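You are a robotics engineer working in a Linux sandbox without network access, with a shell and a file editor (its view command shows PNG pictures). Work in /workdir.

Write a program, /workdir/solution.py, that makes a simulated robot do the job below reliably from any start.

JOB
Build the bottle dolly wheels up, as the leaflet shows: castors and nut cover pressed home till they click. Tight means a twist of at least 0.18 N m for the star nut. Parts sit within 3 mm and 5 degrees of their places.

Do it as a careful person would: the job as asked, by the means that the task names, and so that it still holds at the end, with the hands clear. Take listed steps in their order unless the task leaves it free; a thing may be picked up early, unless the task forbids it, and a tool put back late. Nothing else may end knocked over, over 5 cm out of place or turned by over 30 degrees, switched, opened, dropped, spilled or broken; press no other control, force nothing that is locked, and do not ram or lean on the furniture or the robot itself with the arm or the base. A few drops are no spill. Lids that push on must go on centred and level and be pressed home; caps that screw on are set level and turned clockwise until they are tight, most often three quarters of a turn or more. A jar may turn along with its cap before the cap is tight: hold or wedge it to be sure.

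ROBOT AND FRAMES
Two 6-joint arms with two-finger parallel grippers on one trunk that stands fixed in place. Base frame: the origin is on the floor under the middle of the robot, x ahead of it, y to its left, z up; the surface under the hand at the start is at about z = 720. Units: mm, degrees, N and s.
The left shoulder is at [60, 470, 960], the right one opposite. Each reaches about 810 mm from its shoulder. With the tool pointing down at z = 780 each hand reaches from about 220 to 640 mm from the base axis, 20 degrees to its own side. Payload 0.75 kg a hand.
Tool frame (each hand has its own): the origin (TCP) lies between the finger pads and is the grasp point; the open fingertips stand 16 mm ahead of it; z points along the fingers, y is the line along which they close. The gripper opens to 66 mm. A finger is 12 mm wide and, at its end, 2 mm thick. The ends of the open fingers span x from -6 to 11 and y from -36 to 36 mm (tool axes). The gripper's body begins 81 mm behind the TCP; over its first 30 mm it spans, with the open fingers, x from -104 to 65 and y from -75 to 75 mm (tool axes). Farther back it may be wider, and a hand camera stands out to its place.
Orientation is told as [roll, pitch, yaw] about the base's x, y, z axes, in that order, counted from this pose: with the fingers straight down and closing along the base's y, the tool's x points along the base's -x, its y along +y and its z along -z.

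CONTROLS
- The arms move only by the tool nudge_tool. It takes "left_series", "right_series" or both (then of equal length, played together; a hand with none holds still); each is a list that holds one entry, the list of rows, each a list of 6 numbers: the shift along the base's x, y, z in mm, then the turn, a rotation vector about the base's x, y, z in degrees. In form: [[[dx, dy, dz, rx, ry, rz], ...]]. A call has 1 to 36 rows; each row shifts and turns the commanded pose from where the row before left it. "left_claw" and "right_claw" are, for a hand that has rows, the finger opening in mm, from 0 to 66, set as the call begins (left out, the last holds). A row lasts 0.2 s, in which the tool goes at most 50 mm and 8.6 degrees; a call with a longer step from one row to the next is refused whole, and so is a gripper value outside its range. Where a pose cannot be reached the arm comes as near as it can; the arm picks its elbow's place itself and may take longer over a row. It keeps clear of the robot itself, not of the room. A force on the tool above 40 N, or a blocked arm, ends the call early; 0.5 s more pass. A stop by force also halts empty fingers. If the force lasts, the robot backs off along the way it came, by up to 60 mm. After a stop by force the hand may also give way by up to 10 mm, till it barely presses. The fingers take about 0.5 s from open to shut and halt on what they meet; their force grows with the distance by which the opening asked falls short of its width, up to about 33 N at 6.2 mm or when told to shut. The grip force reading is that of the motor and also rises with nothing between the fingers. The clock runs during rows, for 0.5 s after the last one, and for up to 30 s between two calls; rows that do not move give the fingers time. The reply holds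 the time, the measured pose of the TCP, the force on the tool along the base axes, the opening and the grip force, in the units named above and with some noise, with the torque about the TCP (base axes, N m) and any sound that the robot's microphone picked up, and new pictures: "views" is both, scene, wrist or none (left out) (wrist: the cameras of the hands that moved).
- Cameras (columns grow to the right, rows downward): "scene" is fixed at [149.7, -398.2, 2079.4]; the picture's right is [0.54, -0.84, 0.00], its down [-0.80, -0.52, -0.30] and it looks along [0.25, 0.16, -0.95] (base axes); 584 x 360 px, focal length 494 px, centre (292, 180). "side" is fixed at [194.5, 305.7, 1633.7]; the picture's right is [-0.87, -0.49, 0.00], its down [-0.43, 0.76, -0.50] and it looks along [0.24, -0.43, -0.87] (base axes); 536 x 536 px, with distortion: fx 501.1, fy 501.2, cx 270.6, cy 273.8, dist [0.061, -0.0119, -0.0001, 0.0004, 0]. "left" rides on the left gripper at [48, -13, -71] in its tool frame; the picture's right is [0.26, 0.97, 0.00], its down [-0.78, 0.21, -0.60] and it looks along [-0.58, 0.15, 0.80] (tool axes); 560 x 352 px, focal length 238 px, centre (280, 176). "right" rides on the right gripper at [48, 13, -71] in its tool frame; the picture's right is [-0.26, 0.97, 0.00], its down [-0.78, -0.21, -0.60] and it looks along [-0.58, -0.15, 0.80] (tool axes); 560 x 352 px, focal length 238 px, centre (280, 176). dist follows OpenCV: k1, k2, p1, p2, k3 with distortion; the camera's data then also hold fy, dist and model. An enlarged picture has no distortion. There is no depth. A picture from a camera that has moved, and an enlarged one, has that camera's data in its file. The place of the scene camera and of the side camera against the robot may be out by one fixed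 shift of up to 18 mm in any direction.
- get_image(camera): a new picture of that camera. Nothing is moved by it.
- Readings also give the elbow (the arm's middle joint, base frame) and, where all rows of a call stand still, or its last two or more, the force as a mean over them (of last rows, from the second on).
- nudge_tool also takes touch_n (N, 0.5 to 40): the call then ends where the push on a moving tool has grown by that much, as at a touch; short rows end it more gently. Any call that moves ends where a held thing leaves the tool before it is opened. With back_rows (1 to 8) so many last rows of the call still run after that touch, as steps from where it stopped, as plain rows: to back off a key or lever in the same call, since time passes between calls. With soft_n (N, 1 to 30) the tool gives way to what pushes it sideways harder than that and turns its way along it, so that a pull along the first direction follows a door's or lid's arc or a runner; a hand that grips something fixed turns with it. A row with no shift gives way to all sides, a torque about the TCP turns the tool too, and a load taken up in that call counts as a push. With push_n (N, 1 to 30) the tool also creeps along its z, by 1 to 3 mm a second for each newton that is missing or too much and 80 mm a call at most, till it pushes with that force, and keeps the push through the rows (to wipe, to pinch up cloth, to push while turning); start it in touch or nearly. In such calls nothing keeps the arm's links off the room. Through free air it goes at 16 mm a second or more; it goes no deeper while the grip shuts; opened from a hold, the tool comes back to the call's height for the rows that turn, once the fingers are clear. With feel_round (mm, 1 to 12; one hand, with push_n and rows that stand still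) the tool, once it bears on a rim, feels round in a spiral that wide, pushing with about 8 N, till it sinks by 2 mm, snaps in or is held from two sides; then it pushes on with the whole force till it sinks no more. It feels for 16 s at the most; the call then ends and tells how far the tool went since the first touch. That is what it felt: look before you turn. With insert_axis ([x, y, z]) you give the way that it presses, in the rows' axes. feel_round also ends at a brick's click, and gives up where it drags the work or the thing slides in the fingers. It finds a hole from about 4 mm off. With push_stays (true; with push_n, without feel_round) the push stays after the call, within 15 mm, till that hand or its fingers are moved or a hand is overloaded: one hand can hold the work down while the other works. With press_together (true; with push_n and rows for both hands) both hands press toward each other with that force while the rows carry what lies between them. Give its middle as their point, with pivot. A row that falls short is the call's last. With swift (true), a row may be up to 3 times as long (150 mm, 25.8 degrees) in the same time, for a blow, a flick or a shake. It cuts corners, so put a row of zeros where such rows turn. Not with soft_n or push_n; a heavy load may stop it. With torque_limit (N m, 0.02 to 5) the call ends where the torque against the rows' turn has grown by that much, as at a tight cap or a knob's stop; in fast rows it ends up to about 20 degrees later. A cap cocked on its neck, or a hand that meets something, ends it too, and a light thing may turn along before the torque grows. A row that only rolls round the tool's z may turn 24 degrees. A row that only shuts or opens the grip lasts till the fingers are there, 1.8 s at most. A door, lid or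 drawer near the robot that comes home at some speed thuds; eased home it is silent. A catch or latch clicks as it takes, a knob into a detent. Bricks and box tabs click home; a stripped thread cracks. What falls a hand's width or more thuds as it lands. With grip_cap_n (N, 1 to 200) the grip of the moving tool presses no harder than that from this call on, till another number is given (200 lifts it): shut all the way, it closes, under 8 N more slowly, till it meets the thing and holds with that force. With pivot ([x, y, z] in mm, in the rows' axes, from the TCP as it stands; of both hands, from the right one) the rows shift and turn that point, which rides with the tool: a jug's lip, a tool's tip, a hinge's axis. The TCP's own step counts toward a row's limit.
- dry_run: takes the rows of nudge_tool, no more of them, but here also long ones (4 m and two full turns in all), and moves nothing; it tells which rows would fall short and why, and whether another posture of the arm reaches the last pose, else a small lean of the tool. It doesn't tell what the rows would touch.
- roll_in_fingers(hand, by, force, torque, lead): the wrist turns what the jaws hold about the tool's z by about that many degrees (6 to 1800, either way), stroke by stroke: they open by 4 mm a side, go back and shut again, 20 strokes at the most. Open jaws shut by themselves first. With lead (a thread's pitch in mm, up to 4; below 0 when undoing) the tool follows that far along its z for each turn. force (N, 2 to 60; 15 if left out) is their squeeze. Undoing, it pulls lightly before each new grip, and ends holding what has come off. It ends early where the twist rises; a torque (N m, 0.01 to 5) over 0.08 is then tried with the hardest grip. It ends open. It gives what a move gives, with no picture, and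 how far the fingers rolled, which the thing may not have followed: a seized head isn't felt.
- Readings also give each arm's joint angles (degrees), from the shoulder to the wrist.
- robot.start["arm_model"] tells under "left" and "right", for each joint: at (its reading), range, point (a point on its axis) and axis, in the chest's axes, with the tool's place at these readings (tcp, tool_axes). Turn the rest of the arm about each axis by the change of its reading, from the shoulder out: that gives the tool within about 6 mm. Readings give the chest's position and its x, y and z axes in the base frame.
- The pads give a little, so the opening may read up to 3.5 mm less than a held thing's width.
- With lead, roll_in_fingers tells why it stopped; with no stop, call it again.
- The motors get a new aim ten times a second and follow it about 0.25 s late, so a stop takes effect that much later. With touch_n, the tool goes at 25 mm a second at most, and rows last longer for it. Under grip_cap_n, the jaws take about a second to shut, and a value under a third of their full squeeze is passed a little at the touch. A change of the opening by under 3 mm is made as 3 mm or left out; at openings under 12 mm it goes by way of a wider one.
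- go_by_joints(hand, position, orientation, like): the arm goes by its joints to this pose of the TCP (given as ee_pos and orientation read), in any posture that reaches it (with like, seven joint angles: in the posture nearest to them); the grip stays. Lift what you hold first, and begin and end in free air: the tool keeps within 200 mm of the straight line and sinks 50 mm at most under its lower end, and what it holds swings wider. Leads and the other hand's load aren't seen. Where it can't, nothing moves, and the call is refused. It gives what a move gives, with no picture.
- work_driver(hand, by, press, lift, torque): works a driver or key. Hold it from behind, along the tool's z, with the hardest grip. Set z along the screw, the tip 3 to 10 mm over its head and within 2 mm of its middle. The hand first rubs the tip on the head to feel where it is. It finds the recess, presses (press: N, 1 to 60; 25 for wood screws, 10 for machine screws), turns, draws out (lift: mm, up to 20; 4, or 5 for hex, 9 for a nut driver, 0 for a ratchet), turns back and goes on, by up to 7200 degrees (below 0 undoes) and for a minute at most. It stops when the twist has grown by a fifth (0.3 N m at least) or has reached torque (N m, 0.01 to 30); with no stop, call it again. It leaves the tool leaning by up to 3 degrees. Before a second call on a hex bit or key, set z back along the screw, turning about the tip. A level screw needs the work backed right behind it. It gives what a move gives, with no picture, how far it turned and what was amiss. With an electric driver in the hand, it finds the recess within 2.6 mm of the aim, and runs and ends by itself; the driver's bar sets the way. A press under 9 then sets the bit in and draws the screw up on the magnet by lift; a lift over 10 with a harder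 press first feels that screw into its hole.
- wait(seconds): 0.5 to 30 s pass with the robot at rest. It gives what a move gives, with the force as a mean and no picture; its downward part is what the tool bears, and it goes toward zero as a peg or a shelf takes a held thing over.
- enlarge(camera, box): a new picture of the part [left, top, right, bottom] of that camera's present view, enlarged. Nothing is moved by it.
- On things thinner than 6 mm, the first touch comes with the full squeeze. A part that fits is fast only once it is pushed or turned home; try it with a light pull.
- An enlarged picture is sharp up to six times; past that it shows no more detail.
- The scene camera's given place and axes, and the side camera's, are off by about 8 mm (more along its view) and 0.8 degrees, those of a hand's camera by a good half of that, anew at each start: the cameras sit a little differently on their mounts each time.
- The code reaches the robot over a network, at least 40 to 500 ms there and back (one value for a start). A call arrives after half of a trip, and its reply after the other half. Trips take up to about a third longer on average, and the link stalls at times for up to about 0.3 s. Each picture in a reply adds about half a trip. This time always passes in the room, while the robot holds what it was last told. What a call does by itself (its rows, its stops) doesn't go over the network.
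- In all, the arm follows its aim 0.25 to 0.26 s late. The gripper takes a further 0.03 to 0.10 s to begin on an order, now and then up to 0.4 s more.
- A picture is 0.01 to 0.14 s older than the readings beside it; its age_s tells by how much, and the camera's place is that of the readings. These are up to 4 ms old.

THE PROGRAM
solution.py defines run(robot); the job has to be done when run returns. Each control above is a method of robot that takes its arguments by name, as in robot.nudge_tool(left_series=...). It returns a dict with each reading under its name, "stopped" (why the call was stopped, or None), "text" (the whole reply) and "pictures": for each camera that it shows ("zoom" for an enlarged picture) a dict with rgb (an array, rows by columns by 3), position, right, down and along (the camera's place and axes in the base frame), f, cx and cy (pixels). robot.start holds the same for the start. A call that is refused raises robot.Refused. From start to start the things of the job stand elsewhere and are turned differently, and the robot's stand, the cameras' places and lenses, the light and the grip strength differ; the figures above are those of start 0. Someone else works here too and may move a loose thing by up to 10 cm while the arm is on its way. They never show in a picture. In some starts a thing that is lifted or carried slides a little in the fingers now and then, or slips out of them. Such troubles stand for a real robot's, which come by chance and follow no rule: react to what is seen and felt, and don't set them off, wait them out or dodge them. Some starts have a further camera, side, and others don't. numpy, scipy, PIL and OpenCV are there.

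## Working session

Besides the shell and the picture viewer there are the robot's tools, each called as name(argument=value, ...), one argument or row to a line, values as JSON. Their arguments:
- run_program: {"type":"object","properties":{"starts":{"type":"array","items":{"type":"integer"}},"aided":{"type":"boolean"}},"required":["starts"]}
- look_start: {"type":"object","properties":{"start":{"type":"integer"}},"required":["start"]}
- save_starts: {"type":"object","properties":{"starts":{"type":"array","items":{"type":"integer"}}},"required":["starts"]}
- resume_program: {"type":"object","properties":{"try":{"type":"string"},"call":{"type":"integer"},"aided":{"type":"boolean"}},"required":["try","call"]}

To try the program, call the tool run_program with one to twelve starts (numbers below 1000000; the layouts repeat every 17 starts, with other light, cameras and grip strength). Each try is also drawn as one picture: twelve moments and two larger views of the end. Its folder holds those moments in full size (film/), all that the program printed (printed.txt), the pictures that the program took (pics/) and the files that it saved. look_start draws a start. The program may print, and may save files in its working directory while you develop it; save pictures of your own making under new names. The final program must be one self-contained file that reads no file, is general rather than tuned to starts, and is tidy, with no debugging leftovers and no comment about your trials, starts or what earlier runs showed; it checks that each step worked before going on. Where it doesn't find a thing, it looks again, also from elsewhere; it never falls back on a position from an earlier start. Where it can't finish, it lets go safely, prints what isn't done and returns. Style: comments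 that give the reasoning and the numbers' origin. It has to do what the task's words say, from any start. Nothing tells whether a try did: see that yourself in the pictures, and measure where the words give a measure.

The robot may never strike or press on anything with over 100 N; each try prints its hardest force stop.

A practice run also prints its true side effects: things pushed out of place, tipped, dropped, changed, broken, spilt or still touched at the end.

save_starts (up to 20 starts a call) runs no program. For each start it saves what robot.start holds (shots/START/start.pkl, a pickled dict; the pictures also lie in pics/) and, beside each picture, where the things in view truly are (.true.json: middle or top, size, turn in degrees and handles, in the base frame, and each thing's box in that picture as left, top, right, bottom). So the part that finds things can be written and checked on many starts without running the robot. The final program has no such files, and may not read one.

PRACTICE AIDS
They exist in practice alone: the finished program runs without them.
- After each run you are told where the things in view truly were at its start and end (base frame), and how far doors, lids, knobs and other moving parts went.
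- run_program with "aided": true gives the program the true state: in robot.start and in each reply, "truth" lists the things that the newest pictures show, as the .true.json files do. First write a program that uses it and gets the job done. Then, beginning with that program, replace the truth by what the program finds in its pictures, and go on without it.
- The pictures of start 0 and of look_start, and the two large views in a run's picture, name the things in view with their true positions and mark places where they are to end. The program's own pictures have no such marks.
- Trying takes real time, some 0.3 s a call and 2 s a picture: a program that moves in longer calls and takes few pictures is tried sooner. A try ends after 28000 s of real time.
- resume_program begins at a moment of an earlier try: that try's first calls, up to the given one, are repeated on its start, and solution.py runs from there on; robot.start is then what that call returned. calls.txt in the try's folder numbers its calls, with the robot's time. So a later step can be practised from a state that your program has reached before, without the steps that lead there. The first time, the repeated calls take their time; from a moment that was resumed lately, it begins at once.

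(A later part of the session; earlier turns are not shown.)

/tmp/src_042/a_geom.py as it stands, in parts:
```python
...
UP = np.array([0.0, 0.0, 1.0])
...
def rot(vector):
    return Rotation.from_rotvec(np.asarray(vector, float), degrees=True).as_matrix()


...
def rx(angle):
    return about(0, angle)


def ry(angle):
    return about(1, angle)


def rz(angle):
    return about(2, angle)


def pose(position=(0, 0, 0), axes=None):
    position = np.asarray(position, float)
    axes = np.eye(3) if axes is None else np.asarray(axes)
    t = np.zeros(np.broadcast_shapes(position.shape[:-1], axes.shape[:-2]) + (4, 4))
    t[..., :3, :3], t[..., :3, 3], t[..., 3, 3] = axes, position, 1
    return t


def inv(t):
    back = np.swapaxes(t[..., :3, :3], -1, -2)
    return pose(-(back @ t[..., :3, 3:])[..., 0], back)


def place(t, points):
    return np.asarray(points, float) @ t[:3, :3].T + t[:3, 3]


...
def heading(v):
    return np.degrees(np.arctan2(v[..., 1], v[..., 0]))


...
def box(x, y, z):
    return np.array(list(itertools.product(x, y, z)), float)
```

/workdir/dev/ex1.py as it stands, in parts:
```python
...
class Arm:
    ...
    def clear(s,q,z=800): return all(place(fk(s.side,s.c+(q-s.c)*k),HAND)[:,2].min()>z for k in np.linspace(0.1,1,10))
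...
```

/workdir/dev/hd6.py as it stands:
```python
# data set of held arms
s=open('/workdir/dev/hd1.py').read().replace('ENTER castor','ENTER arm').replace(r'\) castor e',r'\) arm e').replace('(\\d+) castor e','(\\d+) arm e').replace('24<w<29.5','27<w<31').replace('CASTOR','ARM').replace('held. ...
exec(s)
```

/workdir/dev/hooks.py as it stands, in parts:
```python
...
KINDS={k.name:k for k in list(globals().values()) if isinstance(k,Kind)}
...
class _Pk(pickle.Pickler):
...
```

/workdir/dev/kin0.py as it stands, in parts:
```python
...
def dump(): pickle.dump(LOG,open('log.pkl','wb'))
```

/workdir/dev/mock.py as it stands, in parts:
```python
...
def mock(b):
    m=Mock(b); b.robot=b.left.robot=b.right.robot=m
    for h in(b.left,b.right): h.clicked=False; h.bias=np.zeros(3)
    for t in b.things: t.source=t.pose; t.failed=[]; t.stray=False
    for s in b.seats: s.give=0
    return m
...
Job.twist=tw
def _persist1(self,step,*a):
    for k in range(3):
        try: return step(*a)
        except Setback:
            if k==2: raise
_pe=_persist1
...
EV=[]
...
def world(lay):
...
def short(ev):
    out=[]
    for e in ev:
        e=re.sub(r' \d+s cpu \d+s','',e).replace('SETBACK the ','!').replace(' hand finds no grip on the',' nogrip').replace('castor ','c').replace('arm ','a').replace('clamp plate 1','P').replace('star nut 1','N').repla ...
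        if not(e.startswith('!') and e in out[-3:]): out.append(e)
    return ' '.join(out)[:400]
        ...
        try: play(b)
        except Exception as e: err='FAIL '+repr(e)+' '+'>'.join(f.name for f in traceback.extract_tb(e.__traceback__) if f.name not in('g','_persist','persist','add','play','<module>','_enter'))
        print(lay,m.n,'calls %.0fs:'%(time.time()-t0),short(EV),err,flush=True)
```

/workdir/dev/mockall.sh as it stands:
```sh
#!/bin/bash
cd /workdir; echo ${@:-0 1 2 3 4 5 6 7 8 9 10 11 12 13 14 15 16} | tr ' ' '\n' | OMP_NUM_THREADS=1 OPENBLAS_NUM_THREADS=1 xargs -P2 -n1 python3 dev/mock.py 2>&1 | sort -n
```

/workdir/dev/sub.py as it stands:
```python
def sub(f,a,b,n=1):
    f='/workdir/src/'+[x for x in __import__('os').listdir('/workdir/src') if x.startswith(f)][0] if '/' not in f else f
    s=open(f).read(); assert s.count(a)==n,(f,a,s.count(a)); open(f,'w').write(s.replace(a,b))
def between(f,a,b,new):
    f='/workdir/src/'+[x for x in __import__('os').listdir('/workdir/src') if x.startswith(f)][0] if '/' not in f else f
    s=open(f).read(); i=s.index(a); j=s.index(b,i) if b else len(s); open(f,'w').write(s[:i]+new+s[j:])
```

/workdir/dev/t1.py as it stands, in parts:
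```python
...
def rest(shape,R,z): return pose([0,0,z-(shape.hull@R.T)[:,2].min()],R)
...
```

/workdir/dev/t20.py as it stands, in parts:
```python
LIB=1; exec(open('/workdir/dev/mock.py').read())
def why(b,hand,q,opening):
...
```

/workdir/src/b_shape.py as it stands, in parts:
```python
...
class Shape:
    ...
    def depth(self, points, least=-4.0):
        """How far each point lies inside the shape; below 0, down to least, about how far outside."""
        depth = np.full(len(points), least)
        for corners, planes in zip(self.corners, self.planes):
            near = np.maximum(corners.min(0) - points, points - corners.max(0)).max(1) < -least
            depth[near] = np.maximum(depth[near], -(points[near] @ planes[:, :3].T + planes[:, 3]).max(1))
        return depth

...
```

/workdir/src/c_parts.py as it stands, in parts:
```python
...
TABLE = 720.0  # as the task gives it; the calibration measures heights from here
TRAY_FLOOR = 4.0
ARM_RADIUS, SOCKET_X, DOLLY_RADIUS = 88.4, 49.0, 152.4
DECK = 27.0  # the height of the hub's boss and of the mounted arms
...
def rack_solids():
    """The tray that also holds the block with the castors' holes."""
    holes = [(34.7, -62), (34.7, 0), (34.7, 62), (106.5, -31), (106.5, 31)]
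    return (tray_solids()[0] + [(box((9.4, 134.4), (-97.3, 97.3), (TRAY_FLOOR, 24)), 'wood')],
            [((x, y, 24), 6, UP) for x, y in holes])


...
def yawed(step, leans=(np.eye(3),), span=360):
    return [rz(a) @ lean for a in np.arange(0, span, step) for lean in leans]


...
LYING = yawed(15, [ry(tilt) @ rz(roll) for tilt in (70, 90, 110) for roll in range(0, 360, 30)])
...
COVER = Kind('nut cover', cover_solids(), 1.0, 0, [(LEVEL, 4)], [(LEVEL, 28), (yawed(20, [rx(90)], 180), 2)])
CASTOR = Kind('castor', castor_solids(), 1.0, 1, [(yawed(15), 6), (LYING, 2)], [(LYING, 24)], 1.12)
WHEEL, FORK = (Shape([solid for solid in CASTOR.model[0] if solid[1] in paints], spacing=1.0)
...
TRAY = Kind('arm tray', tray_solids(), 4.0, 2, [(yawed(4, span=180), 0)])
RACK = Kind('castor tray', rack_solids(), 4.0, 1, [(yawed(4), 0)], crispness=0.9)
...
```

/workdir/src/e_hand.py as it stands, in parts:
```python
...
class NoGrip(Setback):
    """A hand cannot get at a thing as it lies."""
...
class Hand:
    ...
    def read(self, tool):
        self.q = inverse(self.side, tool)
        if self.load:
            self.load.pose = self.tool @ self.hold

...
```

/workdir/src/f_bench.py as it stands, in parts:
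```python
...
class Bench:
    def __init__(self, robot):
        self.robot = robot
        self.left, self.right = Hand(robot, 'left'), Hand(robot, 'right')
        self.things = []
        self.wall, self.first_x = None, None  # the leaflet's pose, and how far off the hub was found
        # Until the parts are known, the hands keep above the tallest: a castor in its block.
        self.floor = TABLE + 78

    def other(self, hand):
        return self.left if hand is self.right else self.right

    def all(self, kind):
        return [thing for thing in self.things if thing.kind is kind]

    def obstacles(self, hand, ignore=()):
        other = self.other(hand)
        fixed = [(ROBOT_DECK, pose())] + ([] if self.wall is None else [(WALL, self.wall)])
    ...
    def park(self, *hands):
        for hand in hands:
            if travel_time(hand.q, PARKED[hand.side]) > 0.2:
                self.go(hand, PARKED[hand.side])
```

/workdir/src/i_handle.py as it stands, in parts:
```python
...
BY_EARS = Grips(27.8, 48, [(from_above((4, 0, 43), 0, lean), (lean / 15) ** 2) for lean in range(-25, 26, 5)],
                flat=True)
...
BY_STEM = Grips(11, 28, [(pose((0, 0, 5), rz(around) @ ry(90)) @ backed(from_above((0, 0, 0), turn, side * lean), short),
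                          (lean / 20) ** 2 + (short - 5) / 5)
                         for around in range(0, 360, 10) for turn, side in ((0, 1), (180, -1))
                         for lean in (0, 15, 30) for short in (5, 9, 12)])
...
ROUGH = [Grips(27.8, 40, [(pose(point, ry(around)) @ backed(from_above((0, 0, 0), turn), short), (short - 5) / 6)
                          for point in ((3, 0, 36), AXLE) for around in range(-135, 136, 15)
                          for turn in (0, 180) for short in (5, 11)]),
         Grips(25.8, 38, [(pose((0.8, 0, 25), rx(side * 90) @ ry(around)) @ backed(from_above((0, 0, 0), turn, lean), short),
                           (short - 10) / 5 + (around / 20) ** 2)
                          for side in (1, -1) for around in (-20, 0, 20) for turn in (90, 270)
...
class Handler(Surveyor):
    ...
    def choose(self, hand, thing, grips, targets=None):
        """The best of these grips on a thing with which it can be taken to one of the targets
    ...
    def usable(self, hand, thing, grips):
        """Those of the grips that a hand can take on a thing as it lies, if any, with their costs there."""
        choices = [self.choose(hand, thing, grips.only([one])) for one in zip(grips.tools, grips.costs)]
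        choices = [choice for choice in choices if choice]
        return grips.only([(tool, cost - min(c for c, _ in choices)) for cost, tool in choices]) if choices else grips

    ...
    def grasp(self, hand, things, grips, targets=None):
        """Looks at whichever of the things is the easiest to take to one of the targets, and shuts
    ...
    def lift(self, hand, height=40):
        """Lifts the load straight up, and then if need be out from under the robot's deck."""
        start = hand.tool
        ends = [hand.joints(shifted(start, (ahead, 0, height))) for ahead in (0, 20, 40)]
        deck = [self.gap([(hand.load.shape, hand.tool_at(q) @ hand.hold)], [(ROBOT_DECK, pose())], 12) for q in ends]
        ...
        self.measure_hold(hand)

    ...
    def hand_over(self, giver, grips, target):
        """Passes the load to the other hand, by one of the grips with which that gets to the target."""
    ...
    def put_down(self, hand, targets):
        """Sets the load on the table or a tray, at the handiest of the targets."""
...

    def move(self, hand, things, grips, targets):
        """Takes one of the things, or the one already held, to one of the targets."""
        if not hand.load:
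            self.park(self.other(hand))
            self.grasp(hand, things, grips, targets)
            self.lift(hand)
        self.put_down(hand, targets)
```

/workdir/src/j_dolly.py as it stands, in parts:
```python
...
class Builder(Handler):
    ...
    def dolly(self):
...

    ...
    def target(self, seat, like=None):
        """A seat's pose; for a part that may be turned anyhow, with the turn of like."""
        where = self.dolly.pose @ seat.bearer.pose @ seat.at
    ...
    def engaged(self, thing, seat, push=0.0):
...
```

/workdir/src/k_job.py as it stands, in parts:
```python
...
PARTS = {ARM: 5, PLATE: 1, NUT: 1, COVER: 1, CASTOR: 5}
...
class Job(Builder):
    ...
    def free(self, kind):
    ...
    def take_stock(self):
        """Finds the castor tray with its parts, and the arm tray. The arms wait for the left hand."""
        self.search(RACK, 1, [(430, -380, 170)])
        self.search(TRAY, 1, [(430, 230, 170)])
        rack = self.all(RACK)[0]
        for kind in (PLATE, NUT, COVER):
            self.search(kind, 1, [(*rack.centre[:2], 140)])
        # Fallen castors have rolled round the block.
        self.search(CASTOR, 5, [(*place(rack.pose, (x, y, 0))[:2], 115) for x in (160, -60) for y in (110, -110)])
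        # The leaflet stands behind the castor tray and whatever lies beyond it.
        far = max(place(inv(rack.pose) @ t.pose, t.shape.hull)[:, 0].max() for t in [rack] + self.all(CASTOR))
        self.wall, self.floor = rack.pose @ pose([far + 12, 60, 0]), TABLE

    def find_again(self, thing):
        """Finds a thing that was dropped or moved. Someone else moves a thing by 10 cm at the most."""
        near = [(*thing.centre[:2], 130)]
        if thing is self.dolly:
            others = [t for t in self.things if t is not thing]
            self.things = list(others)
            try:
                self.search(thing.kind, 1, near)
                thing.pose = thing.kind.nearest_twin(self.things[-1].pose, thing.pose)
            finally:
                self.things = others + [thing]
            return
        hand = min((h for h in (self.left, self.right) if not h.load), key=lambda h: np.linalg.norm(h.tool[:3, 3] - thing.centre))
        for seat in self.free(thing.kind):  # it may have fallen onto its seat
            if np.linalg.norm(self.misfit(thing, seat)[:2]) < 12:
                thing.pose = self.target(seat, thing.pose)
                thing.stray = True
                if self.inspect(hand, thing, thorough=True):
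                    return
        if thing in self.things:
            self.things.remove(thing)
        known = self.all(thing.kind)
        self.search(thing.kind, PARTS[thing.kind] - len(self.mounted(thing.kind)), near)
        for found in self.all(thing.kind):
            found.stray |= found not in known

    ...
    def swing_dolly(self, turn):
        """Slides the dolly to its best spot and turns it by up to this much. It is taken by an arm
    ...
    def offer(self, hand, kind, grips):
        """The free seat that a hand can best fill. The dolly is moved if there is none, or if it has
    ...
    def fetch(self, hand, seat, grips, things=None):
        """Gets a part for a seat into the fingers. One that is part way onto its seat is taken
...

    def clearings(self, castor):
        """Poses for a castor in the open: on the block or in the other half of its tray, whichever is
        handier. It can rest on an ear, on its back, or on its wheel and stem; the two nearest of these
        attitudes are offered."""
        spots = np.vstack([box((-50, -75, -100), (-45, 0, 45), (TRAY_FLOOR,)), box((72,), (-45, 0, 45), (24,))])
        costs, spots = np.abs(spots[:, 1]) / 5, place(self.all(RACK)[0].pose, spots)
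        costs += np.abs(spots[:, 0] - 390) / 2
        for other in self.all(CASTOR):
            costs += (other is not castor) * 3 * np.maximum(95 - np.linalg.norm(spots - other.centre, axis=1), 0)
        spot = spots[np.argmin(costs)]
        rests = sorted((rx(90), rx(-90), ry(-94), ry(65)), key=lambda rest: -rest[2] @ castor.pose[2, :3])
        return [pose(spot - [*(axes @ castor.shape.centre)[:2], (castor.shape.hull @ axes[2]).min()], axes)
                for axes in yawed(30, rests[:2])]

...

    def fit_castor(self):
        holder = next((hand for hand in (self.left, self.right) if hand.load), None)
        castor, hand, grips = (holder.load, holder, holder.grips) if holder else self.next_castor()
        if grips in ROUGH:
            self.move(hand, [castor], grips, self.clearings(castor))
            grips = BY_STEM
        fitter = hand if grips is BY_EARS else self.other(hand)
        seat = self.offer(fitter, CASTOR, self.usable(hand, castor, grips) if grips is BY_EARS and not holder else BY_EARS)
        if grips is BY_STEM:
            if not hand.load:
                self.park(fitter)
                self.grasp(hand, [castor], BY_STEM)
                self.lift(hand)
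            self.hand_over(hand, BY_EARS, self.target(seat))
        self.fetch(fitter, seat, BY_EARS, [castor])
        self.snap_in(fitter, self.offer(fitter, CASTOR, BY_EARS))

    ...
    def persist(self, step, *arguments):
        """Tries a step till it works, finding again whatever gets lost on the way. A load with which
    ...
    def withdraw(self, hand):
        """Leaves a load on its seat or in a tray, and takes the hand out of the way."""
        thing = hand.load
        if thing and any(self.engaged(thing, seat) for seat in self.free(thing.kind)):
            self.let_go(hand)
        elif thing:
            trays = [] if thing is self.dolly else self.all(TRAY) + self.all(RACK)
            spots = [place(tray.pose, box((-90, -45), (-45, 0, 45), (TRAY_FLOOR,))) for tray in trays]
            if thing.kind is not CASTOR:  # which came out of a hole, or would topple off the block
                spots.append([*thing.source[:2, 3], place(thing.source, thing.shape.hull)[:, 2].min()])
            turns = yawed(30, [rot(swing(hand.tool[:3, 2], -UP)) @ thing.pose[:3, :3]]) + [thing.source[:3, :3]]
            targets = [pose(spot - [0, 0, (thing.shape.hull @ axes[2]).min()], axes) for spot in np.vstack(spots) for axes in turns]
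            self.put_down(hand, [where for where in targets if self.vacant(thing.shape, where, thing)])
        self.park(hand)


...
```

```bash
cd /workdir; grep -c 'SEATED.*False' runs/051_*/dev.log | tr '\n' ' '; echo; for s in 109 115 110 114; do echo == $s; grep -E 'ENTER arm|mis ' runs/051_start$s/dev.log | awk '/ENTER/{print prev " => " $0} /mis/{prev=$0}' | sed 's/  */ /g; s/ENTER arm//; s/\[[0-9]* [0-9]*\] mis//' | cut -c1-170; done
```

```text
runs/051_start102/dev.log:0 runs/051_start104/dev.log:0 runs/051_start105/dev.log:0 runs/051_start107/dev.log:4 runs/051_start108/dev.log:0 runs/051_start109/dev.log:0 runs/051_start110/dev.log:0 runs/051_start111/dev.log:0 runs/051_start112/dev.log:0 runs/051_start114/dev.log:0 runs/051_start115/dev.log:0 runs/051_start117/dev.log:0 
== 109
 [-0.69 0.59 13.5 0.25 0.41 0.05] => [130 214]  [-1.5 0. ] True [-0.69 0.59 13.5 0.25 0.41 0.05]
 [-1.21 1.45 12.12 -0. 0.16 -0.69] => [158 256]  [-1.5 0. ] True [-1.21 1.45 12.12 -0. 0.16 -0.69]
 [-0.22 0.85 29.12 0.24 -0.14 0.05] => [207 337]  [-1.5 0. ] False [ 0.45 -1.33 20.52 -0.46 -0.56 -0.08]
 [-1.01 1.4 28.29 -0.08 0.35 -0.19] => [214 347]  [-1.5 0. ] False [ 0.7 -0.87 20.83 -0.71 -0.08 -0.28]
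 [-0.39 0.48 28.19 -0.06 -0.01 -0.19] => [220 354]  [0.1 0. ] False [ 1.21 -1.63 20.97 -0.66 -0.52 -0.34]
 [-1.01 2.39 27.99 0. 0.14 0.08] => [226 361]  [-3.1 0. ] False [ 0.44 0.33 20.75 -0.5 -0.32 -0.05]
 [ 0.55 1.58 28.14 0. 0.11 -0.15] => [253 404]  [-1.5 1.2] False [ 1.91 -0.63 20.32 -0.48 -0.27 -0.21]
 [-1.24 0.6 9.62 0.76 0.17 0.43] => [261 414]  [-1.5 -1.2] True [-1.24 0.6 9.62 0.76 0.17 0.43]
 [-1.54 1.62 29.2 -0.33 0.35 -0.62] => [294 466]  [-1.5 0. ] False [-0.49 -0.7 20.48 -0.87 -0.09 -0.65]
 [-1.36 1.77 29.71 -0.22 0.23 -0.12] => [300 474]  [-1.5 0. ] False [-0.71 0.41 19.2 -0.48 0.01 -0.25]
 [-0.26 0.66 28.56 -0.43 0.12 -0.11] => [307 484]  [0.1 0. ] False [ 1.23 -1. 20.37 -0.82 -0.22 -0.11]
 [-1.06 2.92 26.78 0.51 0.17 0.28] => [318 502]  [-3.1 0. ] False [-0.41 0.9 20.04 0.07 -0.21 0.18]
 [ 0.06 2.31 32.43 -0.2 -0.06 -0.43] => [337 531]  [-1.5 1.2] False [ 1.37 0.79 19.54 -0.53 -0.4 -0.56]
 [-2.08 0.59 11.8 0.69 0.07 0.51] => [349 546]  [-1.5 -1.2] True [-2.08 0.59 11.8 0.69 0.07 0.51]
 [-2.27 1.3 10.85 0.25 0.09 -0.46] => [386 606]  [-1.5 0. ] True [-2.27 1.3 10.85 0.25 0.09 -0.46]
== 115
 [ 0.41 0.54 11.4 -0.3 -1.18 0.29] => [141 270]  [-1.5 0. ] True [ 0.41 0.54 11.4 -0.3 -1.18 0.29]
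 [-0.23 -0.84 12.71 -0.44 -0.18 -0.92] => [173 326]  [-1.5 0. ] True [-0.23 -0.84 12.71 -0.44 -0.18 -0.92]
 [ 1.1 1.07 12.16 -0.24 -0.01 -0.15] => [204 378]  [-1.5 0. ] True [ 1.1 1.07 12.16 -0.24 -0.01 -0.15]
 [-0.43 -0.24 18. -0.14 -3.04 0.29] => [252 457]  [-1.5 0. ] False [-0.43 -0.24 18. -0.14 -3.04 0.29]
 [-1.49 1.59 26.78 -0.05 0.15 0.46] => [262 476]  [-1.5 0. ] False [-0.67 0.32 18.35 -0.36 0.04 0.51]
 [ 0.04 -1.16 26.93 0.23 0. 0.46] => [269 488]  [0.1 0. ] False [ 1.49 -3.49 20.93 -0.49 -0.29 0.54]
 [-1.67 3.44 26.88 -0.19 0.18 0.43] => [277 502]  [-3.1 0. ] False [-0.64 2.21 20.66 -0.5 0.01 0.52]
 [ 1.21 0.74 12.76 0.32 -0.29 0.53] => [290 518]  [-1.5 1.2] True [ 1.21 0.74 12.76 0.32 -0.29 0.53]
 [-1.3 1.44 30.35 -0.21 -0.31 -0.23] => [319 575]  [-1.5 0. ] False [-0.37 -0.12 18.49 -0.57 -0.5 -0.21]
 [ 1.58 0.13 13.88 0.19 0.2 0.31] => [325 582]  [-1.5 0. ] True [ 1.58 0.13 13.88 0.19 0.2 0.31]
== 110
 [-1.63 2.25 27.75 -0.05 -0.15 -0.15] => [131 226]  [-1.5 0. ] False [-0.55 0.42 18.48 -0.48 -0.48 -0.22]
 [ 0.18 -0.13 13.79 -0.22 -0.2 -0.27] => [137 232]  [-1.5 0. ] True [ 0.18 -0.13 13.79 -0.22 -0.2 -0.27]
 [ 0.87 -0.11 17.54 -0.91 -2.34 -0.14] => [171 281]  [-1.5 0. ] False [ 0.87 -0.11 17.54 -0.91 -2.34 -0.14]
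 [-0.76 0.52 29.25 0.04 0.02 0.2 ] => [179 294]  [-1.5 0. ] False [-0.69 -0.34 18.35 -0.06 0. 0.15]
 [ 2.12 0.29 13.35 0.14 -0.09 0.54] => [187 304]  [0.1 0. ] True [ 2.12 0.29 13.35 0.14 -0.09 0.54]
 [-1.02 1.37 27.24 -0.37 0.33 -0.04] => [215 350]  [-1.5 0. ] False [ 0.42 1.64 18.47 -0.53 0.11 0.08]
 [ 0.03 0.01 13.51 -0.11 0.04 -0.68] => [226 364]  [-1.5 0. ] True [ 0.03 0.01 13.51 -0.11 0.04 -0.68]
 [-0.73 -0.05 14.3 -0.57 0.03 0.07] => [255 411]  [-1.5 0. ] True [-0.73 -0.05 14.3 -0.57 0.03 0.07]
 [-1.99 1.92 26.4 -0.2 0.26 0.27] => [291 473]  [-1.5 0. ] False [-0.53 1.67 18.37 -0.32 0.02 0.26]
 [-0.42 -0.52 12.03 -0.36 -0.47 -0.24] => [304 490]  [-1.5 0. ] True [-0.42 -0.52 12.03 -0.36 -0.47 -0.24]
== 114
 [-0.53 1.18 13.83 -0.03 -0.12 -0.02] => [131 200]  [-1.5 0. ] True [-0.53 1.18 13.83 -0.03 -0.12 -0.02]
 [-0.9 0.4 15.93 -0.12 -0.04 0.06] => [166 248]  [-1.5 0. ] True [-0.9 0.4 15.93 -0.12 -0.04 0.06]
 [-0.11 0.87 10.67 0.2 0.28 -0.27] => [216 317]  [-1.5 0. ] True [-0.11 0.87 10.67 0.2 0.28 -0.27]
 [-1.29 1.04 28.08 -0.3 -0.38 0.49] => [250 368]  [-1.5 0. ] False [-0.02 0.41 19.91 -0.55 -0.71 0.51]
 [-1.48 1.49 28.66 -0.19 -0.23 0.46] => [267 392]  [-1.5 0. ] False [-0.51 0.65 20.11 -0.43 -0.49 0.5 ]
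 [ 0.7 -1.15 27.27 -0.23 -0.16 -0.25] => [273 398]  [0.1 0. ] False [ 2.61 -3.54 22.54 -0.89 -0.63 -0.21]
 [-1.02 1.03 10.52 0.1 0.12 0.5 ] => [282 410]  [-3.1 0. ] True [-1.02 1.03 10.52 0.1 0.12 0.5 ]
 [-1.12 1.35 27.38 -0.13 0.27 0.26] => [337 491]  [-1.5 0. ] False [-0.34 -0.39 19.96 -0.56 0.1 0.21]
 [-0.58 2.82 12.48 0.12 0.25 -0.11] => [352 509]  [-1.5 0. ] True [-0.58 2.82 12.48 0.12 0.25 -0.11]
```

```bash
cd /workdir; python3 - <<'E'
exec(open('/workdir/dev/sub.py').read())
between('k_',"        # The leaflet stands behind the castor tray and whatever lies beyond it.","    def find_again",
'''        self.floor = TABLE
        self.place_wall()

    def place_wall(self):
        """The leaflet stands behind the castor tray and whatever lies beyond it."""
        rack, = self.all(RACK)
        far = max(place(inv(rack.pose) @ t.pose, t.shape.hull)[:, 0].max() for t in [rack] + self.all(CASTOR))
        self.wall = rack.pose @ pose([far + 12, 60, 0])

''')
between('k_',"    def clearings(self, castor):","    def fit_castor",
'''    def clearing(self, hand, thing):
        """An open spot where a hand can get at a thing from all sides. For the left hand it is in the
        arm tray; for the right hand on the castors' block or in the other half of that tray."""
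        if hand is self.left:
            tray, spots = self.all(TRAY)[0], box(range(-100, 101, 25), (-45, 0, 45), (TRAY_FLOOR,))
        else:
            tray, spots = self.all(RACK)[0], box((-50, -75, -100, 72), (-45, 0, 45), (TRAY_FLOOR,))
            spots[spots[:, 0] > 0, 2] = BLOCK_TOP
        costs, spots = np.abs(spots[:, 1]) / 5, place(tray.pose, spots)
        costs += np.abs(spots[:, 0] - 390) / 2
        for other in self.all(CASTOR):
            costs += (other is not thing) * 3 * np.maximum(95 - np.linalg.norm(spots - other.centre, axis=1), 0)
        return spots[np.argmin(costs)]

    def rests(self, hand, castor):
        """Poses for a castor in the open. It can rest on an ear, on its back, or on its wheel and stem;
        the two nearest of these attitudes are offered."""
        spot = self.clearing(hand, castor)
        rests = sorted((rx(90), rx(-90), ry(-94), ry(65)), key=lambda rest: -rest[2] @ castor.pose[2, :3])
        return [pose(spot - [*(axes @ castor.shape.centre)[:2], (castor.shape.hull @ axes[2]).min()], axes)
                for axes in yawed(30, rests[:2])]

    def urgency(self, castor):
        """First comes a castor that is part way into its socket. Next comes one that stands outside
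        the block's holes, as it topples when the tray is jolted."""
        holes = place(self.all(RACK)[0].pose, [centre for centre, _, _ in RACK.model[1]])
        loose = castor.tilt < 30 and np.linalg.norm((holes - castor.pose[:3, 3])[:, :2], axis=1).min() > 15
        return 100 if any(self.engaged(castor, seat) for seat in self.free(CASTOR)) else 6 * loose

    def next_castor(self):
        """The castor that is the least trouble, the hand that picks it up, and its grips. One that
        lies is taken by its stem and passed to the other hand; if its stem is hard to get at, it is
        first moved into the open."""
        options = []
        for hand, castor in itertools.product((self.left, self.right), self.all(CASTOR)):
            for grips, trouble in [(BY_EARS, 0), (BY_STEM, 6)] + [(grips, 11) for grips in ROUGH]:
                trouble -= self.urgency(castor)
                if trouble < min((option[0] for option in options), default=np.inf):
                    choice = self.choose(hand, castor, grips, self.rests(hand, castor) if grips in ROUGH else None)
                    if choice:
                        options.append((choice[0] + trouble, castor, hand, grips))
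        if not options:
            self.place_wall()  # one may have rolled beyond it
            raise NoGrip('no castor can be gripped as it lies')
        return min(options, key=lambda option: option[0])[1:]

''')
sub('k_',"self.move(hand, [castor], grips, self.clearings(castor))","self.move(hand, [castor], grips, self.rests(hand, castor))")
sub('c_',"TRAY_FLOOR = 4.0\n","TRAY_FLOOR, BLOCK_TOP = 4.0, 24.0\n")
sub('c_',"(TRAY_FLOOR, 24)), 'wood')],\n            [((x, y, 24), 6, UP)","(TRAY_FLOOR, BLOCK_TOP)), 'wood')],\n            [((x, y, BLOCK_TOP), 6, UP)")
sub('c_',"[(LYING, 24)], 1.12)","[(LYING, BLOCK_TOP)], 1.12)")
E
cat > dev/t_drop.py <<'E'
# drop the last castor anywhere: can it be fitted?  python3 dev/t_drop.py LAYOUT N SEED
LIB=True
exec(open('/workdir/dev/mock.py').read())
lay,N,seed=map(int,sys.argv[1:4])
import io
def clone(b):
    f=io.BytesIO(); r=b.robot; b.robot=b.left.robot=b.right.robot=None; _Pk(f).dump(b); b.robot=b.left.robot=b.right.robot=r; f.seek(0)
    class U(pickle.Unpickler):
        def persistent_load(s,i): return None if i=='robot' else KINDS[i[1:]] if i[0]=='K' else KINDS[i[1:]].shape if i[0]=='S' else globals()[i[1:]]
    c=U(f).load(); mock(c); return c
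b,m=world(lay)
for kind,count in PARTS.items():
    for k in range(count-(kind is CASTOR)): b.persist(b.add,kind,k+1)
b.park(b.left,b.right); b.left.grips=b.right.grips=None
print('dolly',b.dolly.pose[:2,3],'rack',b.all(RACK)[0].pose[:2,3],'tray',b.all(TRAY)[0].pose[:2,3],flush=True)
g=np.random.default_rng(seed)
for k in range(N):
    c=clone(b); t,=c.all(CASTOR); rack=c.all(RACK)[0]
    while True:
        axes=rz(g.uniform(0,360))@[rx(90),rx(-90),ry(-94),ry(65)][(j:=g.integers(4))]
        xy=[place(rack.pose,[g.uniform(-170,220),g.uniform(-170,170),0]),c.dolly.pose[:3,3]+rz(g.uniform(0,360))@[g.uniform(70,220),0,0],place(c.all(TRAY)[0].pose,[g.uniform(-150,150),g.uniform(-100,100),0])][g.choice(3,p=[.45,.4,.15])][:2]
        ok=False
        for h in(0,4,24):
            t.pose=pose([*xy-(axes@t.shape.centre)[:2],TABLE+h-(t.shape.hull@axes[2]).min()+.3],axes)
            sk=place(t.pose,t.shape.skin)
            if all(o.shape.depth(place(inv(o.pose),sk)).max()<0.2 for o in c.things if o is not t):
                low=sk[sk[:,2]<sk[:,2].min()+1.5]-[0,0,2.5]
                ok=h==0 or np.mean(np.any([o.shape.depth(place(inv(o.pose),low))>0 for o in c.things if o is not t],0))>.8; break
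        if ok and xy[0]>235: break
    EV.clear(); t0=time.time(); err=''; where='%s %s yaw %.0f h%d'%(xy.round(),['ear','ear','back','wheel'][j],heading(axes[:,2]),h)
    try: c.persist(c.add,CASTOR,5)
    except Exception as e: err='FAIL '+repr(e)+' '+'>'.join(f.name for f in traceback.extract_tb(e.__traceback__) if f.name not in('g','_persist','persist','add','play','<module>','_enter'))
    print(lay,k,where,'%.0fs:'%(time.time()-t0),short(EV),err,flush=True)
E
export OMP_NUM_THREADS=1 OPENBLAS_NUM_THREADS=1; (timeout 550 python3 dev/t_drop.py 8 40 1 > /tmp/d8.txt 2>&1 &) ; timeout 550 python3 dev/t_drop.py 7 40 2 > /tmp/d7.txt 2>&1; cat /tmp/d8.txt /tmp/d7.txt | cut -c1-200
```

```text
dolly [375.    -9.99] rack [ 406.87 -357.63] tray [434.85 293.98]
8 0 [520. -38.] ear yaw 105 h0 7s: move left sw hand_over left c5 
8 1 [548.  87.] wheel yaw -77 h0 5s: sw hand_over left c5 
8 2 [ 338. -202.] ear yaw 9 h0 5s: HO c5 
8 3 [ 301. -400.] wheel yaw 23 h4 2s: sw c5 
8 4 [344. 346.] wheel yaw -55 h4 2s: c5 
8 5 [402. 142.] wheel yaw 134 h0 5s: move left sw hand_over left c5 
8 6 [ 397. -115.] ear yaw -140 h0 6s: HO c5 
8 7 [ 443. -320.] back yaw 99 h24 4s: HO c5 
8 8 [ 436. -479.] wheel yaw -17 h0 5s: move right HO c5 
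8 9 [580. -66.] ear yaw -21 h0 7s: SETBACK no ccan be gripped as it lies move right HO c5 
8 10 [ 526. -306.] ear yaw -55 h24 4s: HO c5 
8 11 [ 261. -496.] ear yaw -153 h0 5s: HO c5 
8 12 [562.  28.] wheel yaw 33 h0 6s: move right HO c5 
8 13 [538. -47.] wheel yaw -111 h0 2s: SETBACK no ccan be gripped as it lies SETBACK no ccan be gripped as it lies SETBACK no ccan be gripped as it lies FAIL NoGrip('no castor can be gripped as it lie
8 14 [ 563. -509.] ear yaw 78 h0 4s: HO c5 
8 15 [ 457. -172.] ear yaw 20 h0 5s: HO c5 
8 16 [ 345. -217.] back yaw 100 h0 5s: move right HO c5 
8 17 [559.  52.] back yaw 44 h0 7s: sw !left nogrip castor move left hand_over left c5 
8 18 [ 305. -192.] ear yaw 106 h0 5s: HO c5 
8 19 [253.  97.] ear yaw 83 h0 5s: sw hand_over left c5 
8 20 [ 622. -390.] back yaw 50 h0 6s: SETBACK no ccan be gripped as it lies HO c5 
8 21 [569. 313.] ear yaw 54 h4 3s: sw hand_over left c5 
8 22 [ 575. -511.] ear yaw -8 h0 4s: HO c5 
8 23 [ 516. -338.] back yaw 27 h24 4s: HO c5 
8 24 [325. 247.] back yaw 75 h4 5s: sw hand_over left c5 
8 25 [ 384. -372.] back yaw 145 h4 6s: move right HO c5 
8 26 [ 600. -231.] wheel yaw -158 h0 6s: SETBACK no ccan be gripped as it lies move right HO c5 
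8 27 [ 529. -499.] wheel yaw 60 h0 4s: HO c5 
8 28 [ 516. -419.] wheel yaw 133 h24 2s: sw c5 
8 29 [551. 294.] ear yaw 90 h4 4s: sw hand_over left c5 
8 30 [ 472. -196.] ear yaw 78 h0 4s: HO c5 
8 31 [ 354. -311.] back yaw 116 h4 4s: HO c5 
8 32 [ 513. -164.] ear yaw 13 h0 3s: HO c5 
8 33 [503. -21.] ear yaw 29 h0 6s: sw hand_over left c5 
8 34 [469. 270.] back yaw -99 h4 4s: sw hand_over left c5 
8 35 [547. 254.] ear yaw -140 h4 3s: sw hand_over left c5 
8 36 [ 549. -225.] back yaw -138 h0 4s: move right HO c5 
8 37 [378. 245.] back yaw 111 h4 5s: sw hand_over left c5 
8 38 [399. 319.] wheel yaw 48 h4 2s: c5 
8 39 [274.  37.] back yaw 121 h0 8s: move left sw hand_over left c5 
dolly [395.   -54.99] rack [ 432.38 -321.51] tray [457.77 229.68]
7 0 [ 587. -452.] ear yaw 4 h0 4s: sw HO c5 
7 1 [430. 252.] ear yaw -33 h4 4s: sw hand_over left c5 
7 2 [546. 209.] ear yaw -24 h4 6s: sw hand_over left c5 
7 3 [ 483. -158.] ear yaw -38 h0 5s: sw HO c5 
7 4 [492. 237.] back yaw -4 h4 4s: sw hand_over left c5 
7 5 [ 530. -297.] back yaw -98 h24 5s: sw HO c5 
7 6 [ 592. -445.] ear yaw -163 h0 5s: move right sw HO c5 
7 7 [ 405. -315.] ear yaw 50 h4 4s: sw HO c5 
7 8 [ 608. -154.] ear yaw 131 h0 5s: SETBACK no ccan be gripped as it lies sw HO c5 
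7 9 [ 480. -391.] back yaw 77 h24 5s: sw HO c5 
7 10 [554.  90.] ear yaw 3 h0 4s: sw hand_over left c5 
7 11 [ 413. -299.] back yaw -125 h4 6s: move right sw HO c5 
7 12 [ 539. -389.] wheel yaw 15 h24 4s: sw HO c5 
7 13 [ 311. -129.] ear yaw -21 h0 7s: sw !right nogrip castor move right HO c5 
7 14 [ 375. -491.] ear yaw -6 h0 4s: sw HO c5 
7 15 [ 629. -144.] wheel yaw -145 h0 6s: SETBACK no ccan be gripped as it lies move right sw HO c5 
7 16 [ 410. -463.] wheel yaw 61 h0 3s: c5 
7 17 [ 557. -465.] ear yaw -119 h0 4s: sw HO c5 
7 18 [ 572. -439.] back yaw 163 h0 5s: move right sw HO c5 
7 19 [540. 165.] ear yaw -161 h4 4s: sw hand_over left c5 
7 20 [ 598. -169.] ear yaw -1 h0 8s: sw HO c5 
7 21 [ 500. -253.] wheel yaw -95 h24 2s: sw c5 
7 22 [556.  -4.] back yaw -161 h0 7s: move right sw HO c5 
7 23 [422.  80.] ear yaw -177 h0 6s: sw hand_over left c5 
7 24 [351. 271.] back yaw -171 h4 6s: sw hand_over left c5 
7 25 [586. 187.] back yaw 57 h4 4s: sw hand_over left c5 
7 26 [388. 256.] ear yaw -15 h4 5s: sw hand_over left c5 
7 27 [ 624. -443.] ear yaw -38 h0 4s: sw HO c5 
7 28 [ 322. -265.] back yaw 69 h4 5s: sw HO c5 
7 29 [ 631. -306.] ear yaw -138 h0 6s: SETBACK no ccan be gripped as it lies move right sw HO c5 
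7 30 [ 531. -231.] ear yaw -158 h24 5s: sw HO c5 
7 31 [ 240. -200.] ear yaw -53 h0 6s: sw !right nogrip castor move right HO c5 
7 32 [580. 231.] ear yaw 129 h4 6s: move left sw hand_over left c5 
7 33 [ 291. -123.] back yaw -69 h0 7s: move right sw HO c5 
7 34 [557. -68.] back yaw 14 h0 4s: sw !right nogrip castor SETBACK no ccan be gripped as it lies SETBACK no ccan be gripped as it lies FAIL NoGrip('no castor can be gripped as it lies') _persist1>fit
7 35 [ 470. -258.] wheel yaw 86 h24 4s: sw HO c5 
7 36 [ 472. -384.] wheel yaw -155 h24 3s: sw c5 
7 37 [ 507. -299.] ear yaw -8 h24 4s: sw HO c5 
7 38 [350. 190.] ear yaw -104 h4 4s: sw hand_over left c5 
7 39 [390.  75.] ear yaw 87 h0 7s: move left sw hand_over left c5 
```

```bash
cd /workdir; python3 - <<'E'
exec(open('/workdir/dev/sub.py').read())
sub('k_','''    def clearing(self, hand, thing):
        """An open spot where a hand can get at a thing from all sides. For the left hand it is in the
        arm tray; for the right hand on the castors' block or in the other half of that tray."""''',
'''    def clearings(self, hand, thing):
        """Spots where a hand can get at a thing from all sides, the best first. For the left hand they
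        are in the arm tray; for the right hand on the castors' block or in the other half of that tray."""''')
sub('k_',"        return spots[np.argmin(costs)]\n","        return list(spots[np.argsort(costs)])\n")
sub('k_',"spot = self.clearing(hand, castor)\n","spot = self.clearings(hand, castor)[0]\n")
between('k_',"            trays = [] if thing is self.dolly","            turns = yawed(30, [rot(swing",
'''            source = np.array([*thing.source[:2, 3], place(thing.source, thing.shape.hull)[:, 2].min()])
            spots = [source] if thing is self.dolly else self.clearings(hand, thing) + [source]
            if thing.kind is CASTOR:  # it cannot stand by itself, and needs room to topple
                spots = [spot for spot in spots if spot[2] < TABLE + BLOCK_TOP / 2][:1]
''')
sub('k_',"for spot in np.vstack(spots) for axes in turns]","for spot in spots for axes in turns]")
sub('k_','''            self.place_wall()  # one may have rolled beyond it
''','''            self.place_wall()  # one may have rolled beyond it, or lie behind the dolly's castors
            if any(map(self.underfoot, self.all(CASTOR))):
                self.swing_dolly(24)
''')
sub('k_','''    def next_castor(self):''','''    def underfoot(self, castor):
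        """Whether a castor has fallen so near the dolly that each is in the other's way."""
        return (np.linalg.norm((castor.centre - self.dolly.centre)[:2]) < DOLLY_RADIUS + 60 and castor.tilt > 30
                and not any(self.engaged(castor, seat) for seat in self.free(CASTOR)))

    def next_castor(self):''')
between('k_',"        fitter = hand if grips is BY_EARS else self.other(hand)\n","        self.fetch(fitter, seat, BY_EARS, [castor])",
'''        elif self.underfoot(castor):
            self.pick_up(hand, [castor], grips)
        fitter = hand if grips is BY_EARS else self.other(hand)
        seat = self.offer(fitter, CASTOR, self.usable(hand, castor, grips) if grips is BY_EARS and not hand.load else BY_EARS)
        if grips is BY_STEM:
            self.pick_up(hand, [castor], grips)
            self.hand_over(hand, BY_EARS, self.target(seat))
''')
between('i_',"    def move(self, hand, things, grips, targets):",None,
'''    def pick_up(self, hand, things, grips, targets=None):
        """Picks up one of the things, unless the hand holds one already."""
        if not hand.load:
            self.park(self.other(hand))
            self.grasp(hand, things, grips, targets)
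            self.lift(hand)

    def move(self, hand, things, grips, targets):
        self.pick_up(hand, things, grips, targets)
        self.put_down(hand, targets)
''')
E
python3 - <<'E'
s=open('/workdir/src/k_job.py').read()
s=s.replace('''        return (np.linalg.norm((castor.centre - self.dolly.centre)[:2]) < DOLLY_RADIUS + 60 and castor.tilt > 30
                and not any(self.engaged(castor, seat) for seat in self.free(CASTOR)))
''','''        return castor.tilt > 30 and np.linalg.norm((castor.centre - self.dolly.centre)[:2]) < DOLLY_RADIUS + 60
''')
open('/workdir/src/k_job.py','w').write(s)
E
sed -i 's/def _persist1(self,step,\*a):/def _persist1(self,step,*a):/; s/for k in range(3):/for k in range(5):/; s/if k==2: raise/if k==4: raise/' dev/mock.py
cat >> dev/t_drop.py <<'E'
E
export OMP_NUM_THREADS=1 OPENBLAS_NUM_THREADS=1; (timeout 570 python3 dev/t_drop.py 8 45 1 > /tmp/d8.txt 2>&1 &) ; timeout 570 python3 dev/t_drop.py 7 45 2 > /tmp/d7.txt 2>&1; cat /tmp/d8.txt /tmp/d7.txt | grep -E 'FAIL|SETBACK|!|Error' | cut -c1-260; wc -l /tmp/d?.txt
```

```text
8 9 [580. -66.] ear yaw -21 h0 8s: SETBACK no ccan be gripped as it lies move right HO c5 
8 13 [538. -47.] wheel yaw -111 h0 7s: sw SETBACK no ccan be gripped as it lies move right HO c5 
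8 20 [ 622. -390.] back yaw 50 h0 6s: SETBACK no ccan be gripped as it lies HO c5 
8 26 [ 600. -231.] wheel yaw -158 h0 7s: SETBACK no ccan be gripped as it lies move right HO c5 
8 40 [ 624. -203.] wheel yaw 98 h0 3s: SETBACK no ccan be gripped as it lies SETBACK no ccan be gripped as it lies SETBACK no ccan be gripped as it lies SETBACK no ccan be gripped as it lies SETBACK no ccan be gripped as it lies FAIL NoGrip('no castor can be g
8 43 [ 593. -478.] back yaw -124 h0 4s: SETBACK no ccan be gripped as it lies HO c5 
7 8 [ 608. -154.] ear yaw 131 h0 6s: SETBACK no ccan be gripped as it lies sw HO c5 
7 15 [ 629. -144.] wheel yaw -145 h0 6s: SETBACK no ccan be gripped as it lies move right sw HO c5 
7 29 [ 631. -306.] ear yaw -138 h0 7s: SETBACK no ccan be gripped as it lies move right sw HO c5 
  46 /tmp/d7.txt
  46 /tmp/d8.txt
  92 total
```

```bash
cd /workdir; dev/mockall.sh | cut -c1-230
```

```text
0 336 calls 31s: a1 sw a2 sw a3 sw a4 sw !left nogrip arm BN move left a5 P N C c1 c2 sw c3 sw HO c4 sw HO c5 
1 278 calls 27s: a1 a2 a3 a4 a5 P N C c1 sw c2 c3 HO c4 move right sw HO c5 
2 277 calls 31s: a1 a2 a3 a4 a5 P N C c1 c2 sw c3 HO c4 move right sw HO c5 
3 309 calls 36s: a1 a2 a3 a4 a5 P N C c1 HO c2 sw HO c3 sw HO c4 sw sw HO c5 
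4 288 calls 31s: a1 a2 a3 a4 a5 P N C c1 c2 HO c3 sw HO c4 move right sw HO c5 
5 264 calls 27s: a1 a2 sw a3 a4 a5 P N C c1 c2 sw c3 sw c4 HO c5 
6 300 calls 26s: a1 a2 sw a3 a4 !left nogrip arm BN move left a5 P N C c1 sw c2 c3 HO c4 move right sw HO c5 
7 264 calls 27s: a1 a2 a3 a4 a5 P N C c1 c2 sw c3 sw c4 sw HO c5 
8 254 calls 23s: a1 a2 a3 a4 a5 P N C c1 sw c2 c3 sw c4 sw c5 
9 300 calls 29s: a1 !left nogrip arm BN move left a2 sw !left nogrip arm BN move left a3 !left nogrip arm BN move left a4 a5 P N C c1 c2 c3 sw c4 sw HO c5 
10 296 calls 24s: a1 sw a2 sw a3 sw !left nogrip arm BN move left a4 sw !left nogrip arm BN move left a5 P N C c1 c2 sw HO c3 sw !dolly cannot be turned sw sw sw !dolly cannot be turned sw FAIL Setback('the dolly cannot be turned'
11 279 calls 25s: a1 a2 a3 a4 !left nogrip arm BN move left a5 P N C c1 c2 sw c3 sw c4 move right HO c5 
12 298 calls 26s: a1 a2 a3 a4 !left nogrip arm BN move left a5 P N C c1 c2 sw c3 sw HO c4 sw sw HO c5 
13 304 calls 33s: a1 a2 a3 a4 a5 P N !right nogrip nut cover drag right nut cover C c1 sw c2 HO c3 sw HO c4 sw sw HO c5 
14 254 calls 23s: a1 a2 a3 a4 a5 P N C c1 c2 sw c3 sw c4 sw c5 
15 320 calls 25s: move right a1 sw a2 sw a3 sw a4 sw !left nogrip arm BN move left a5 P N C c1 c2 c3 c4 sw HO c5 
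16 331 calls 31s: a1 sw a2 sw a3 sw a4 sw !left nogrip arm BN move left a5 P N C c1 c2 c3 sw HO c4 move right sw HO c5 
```

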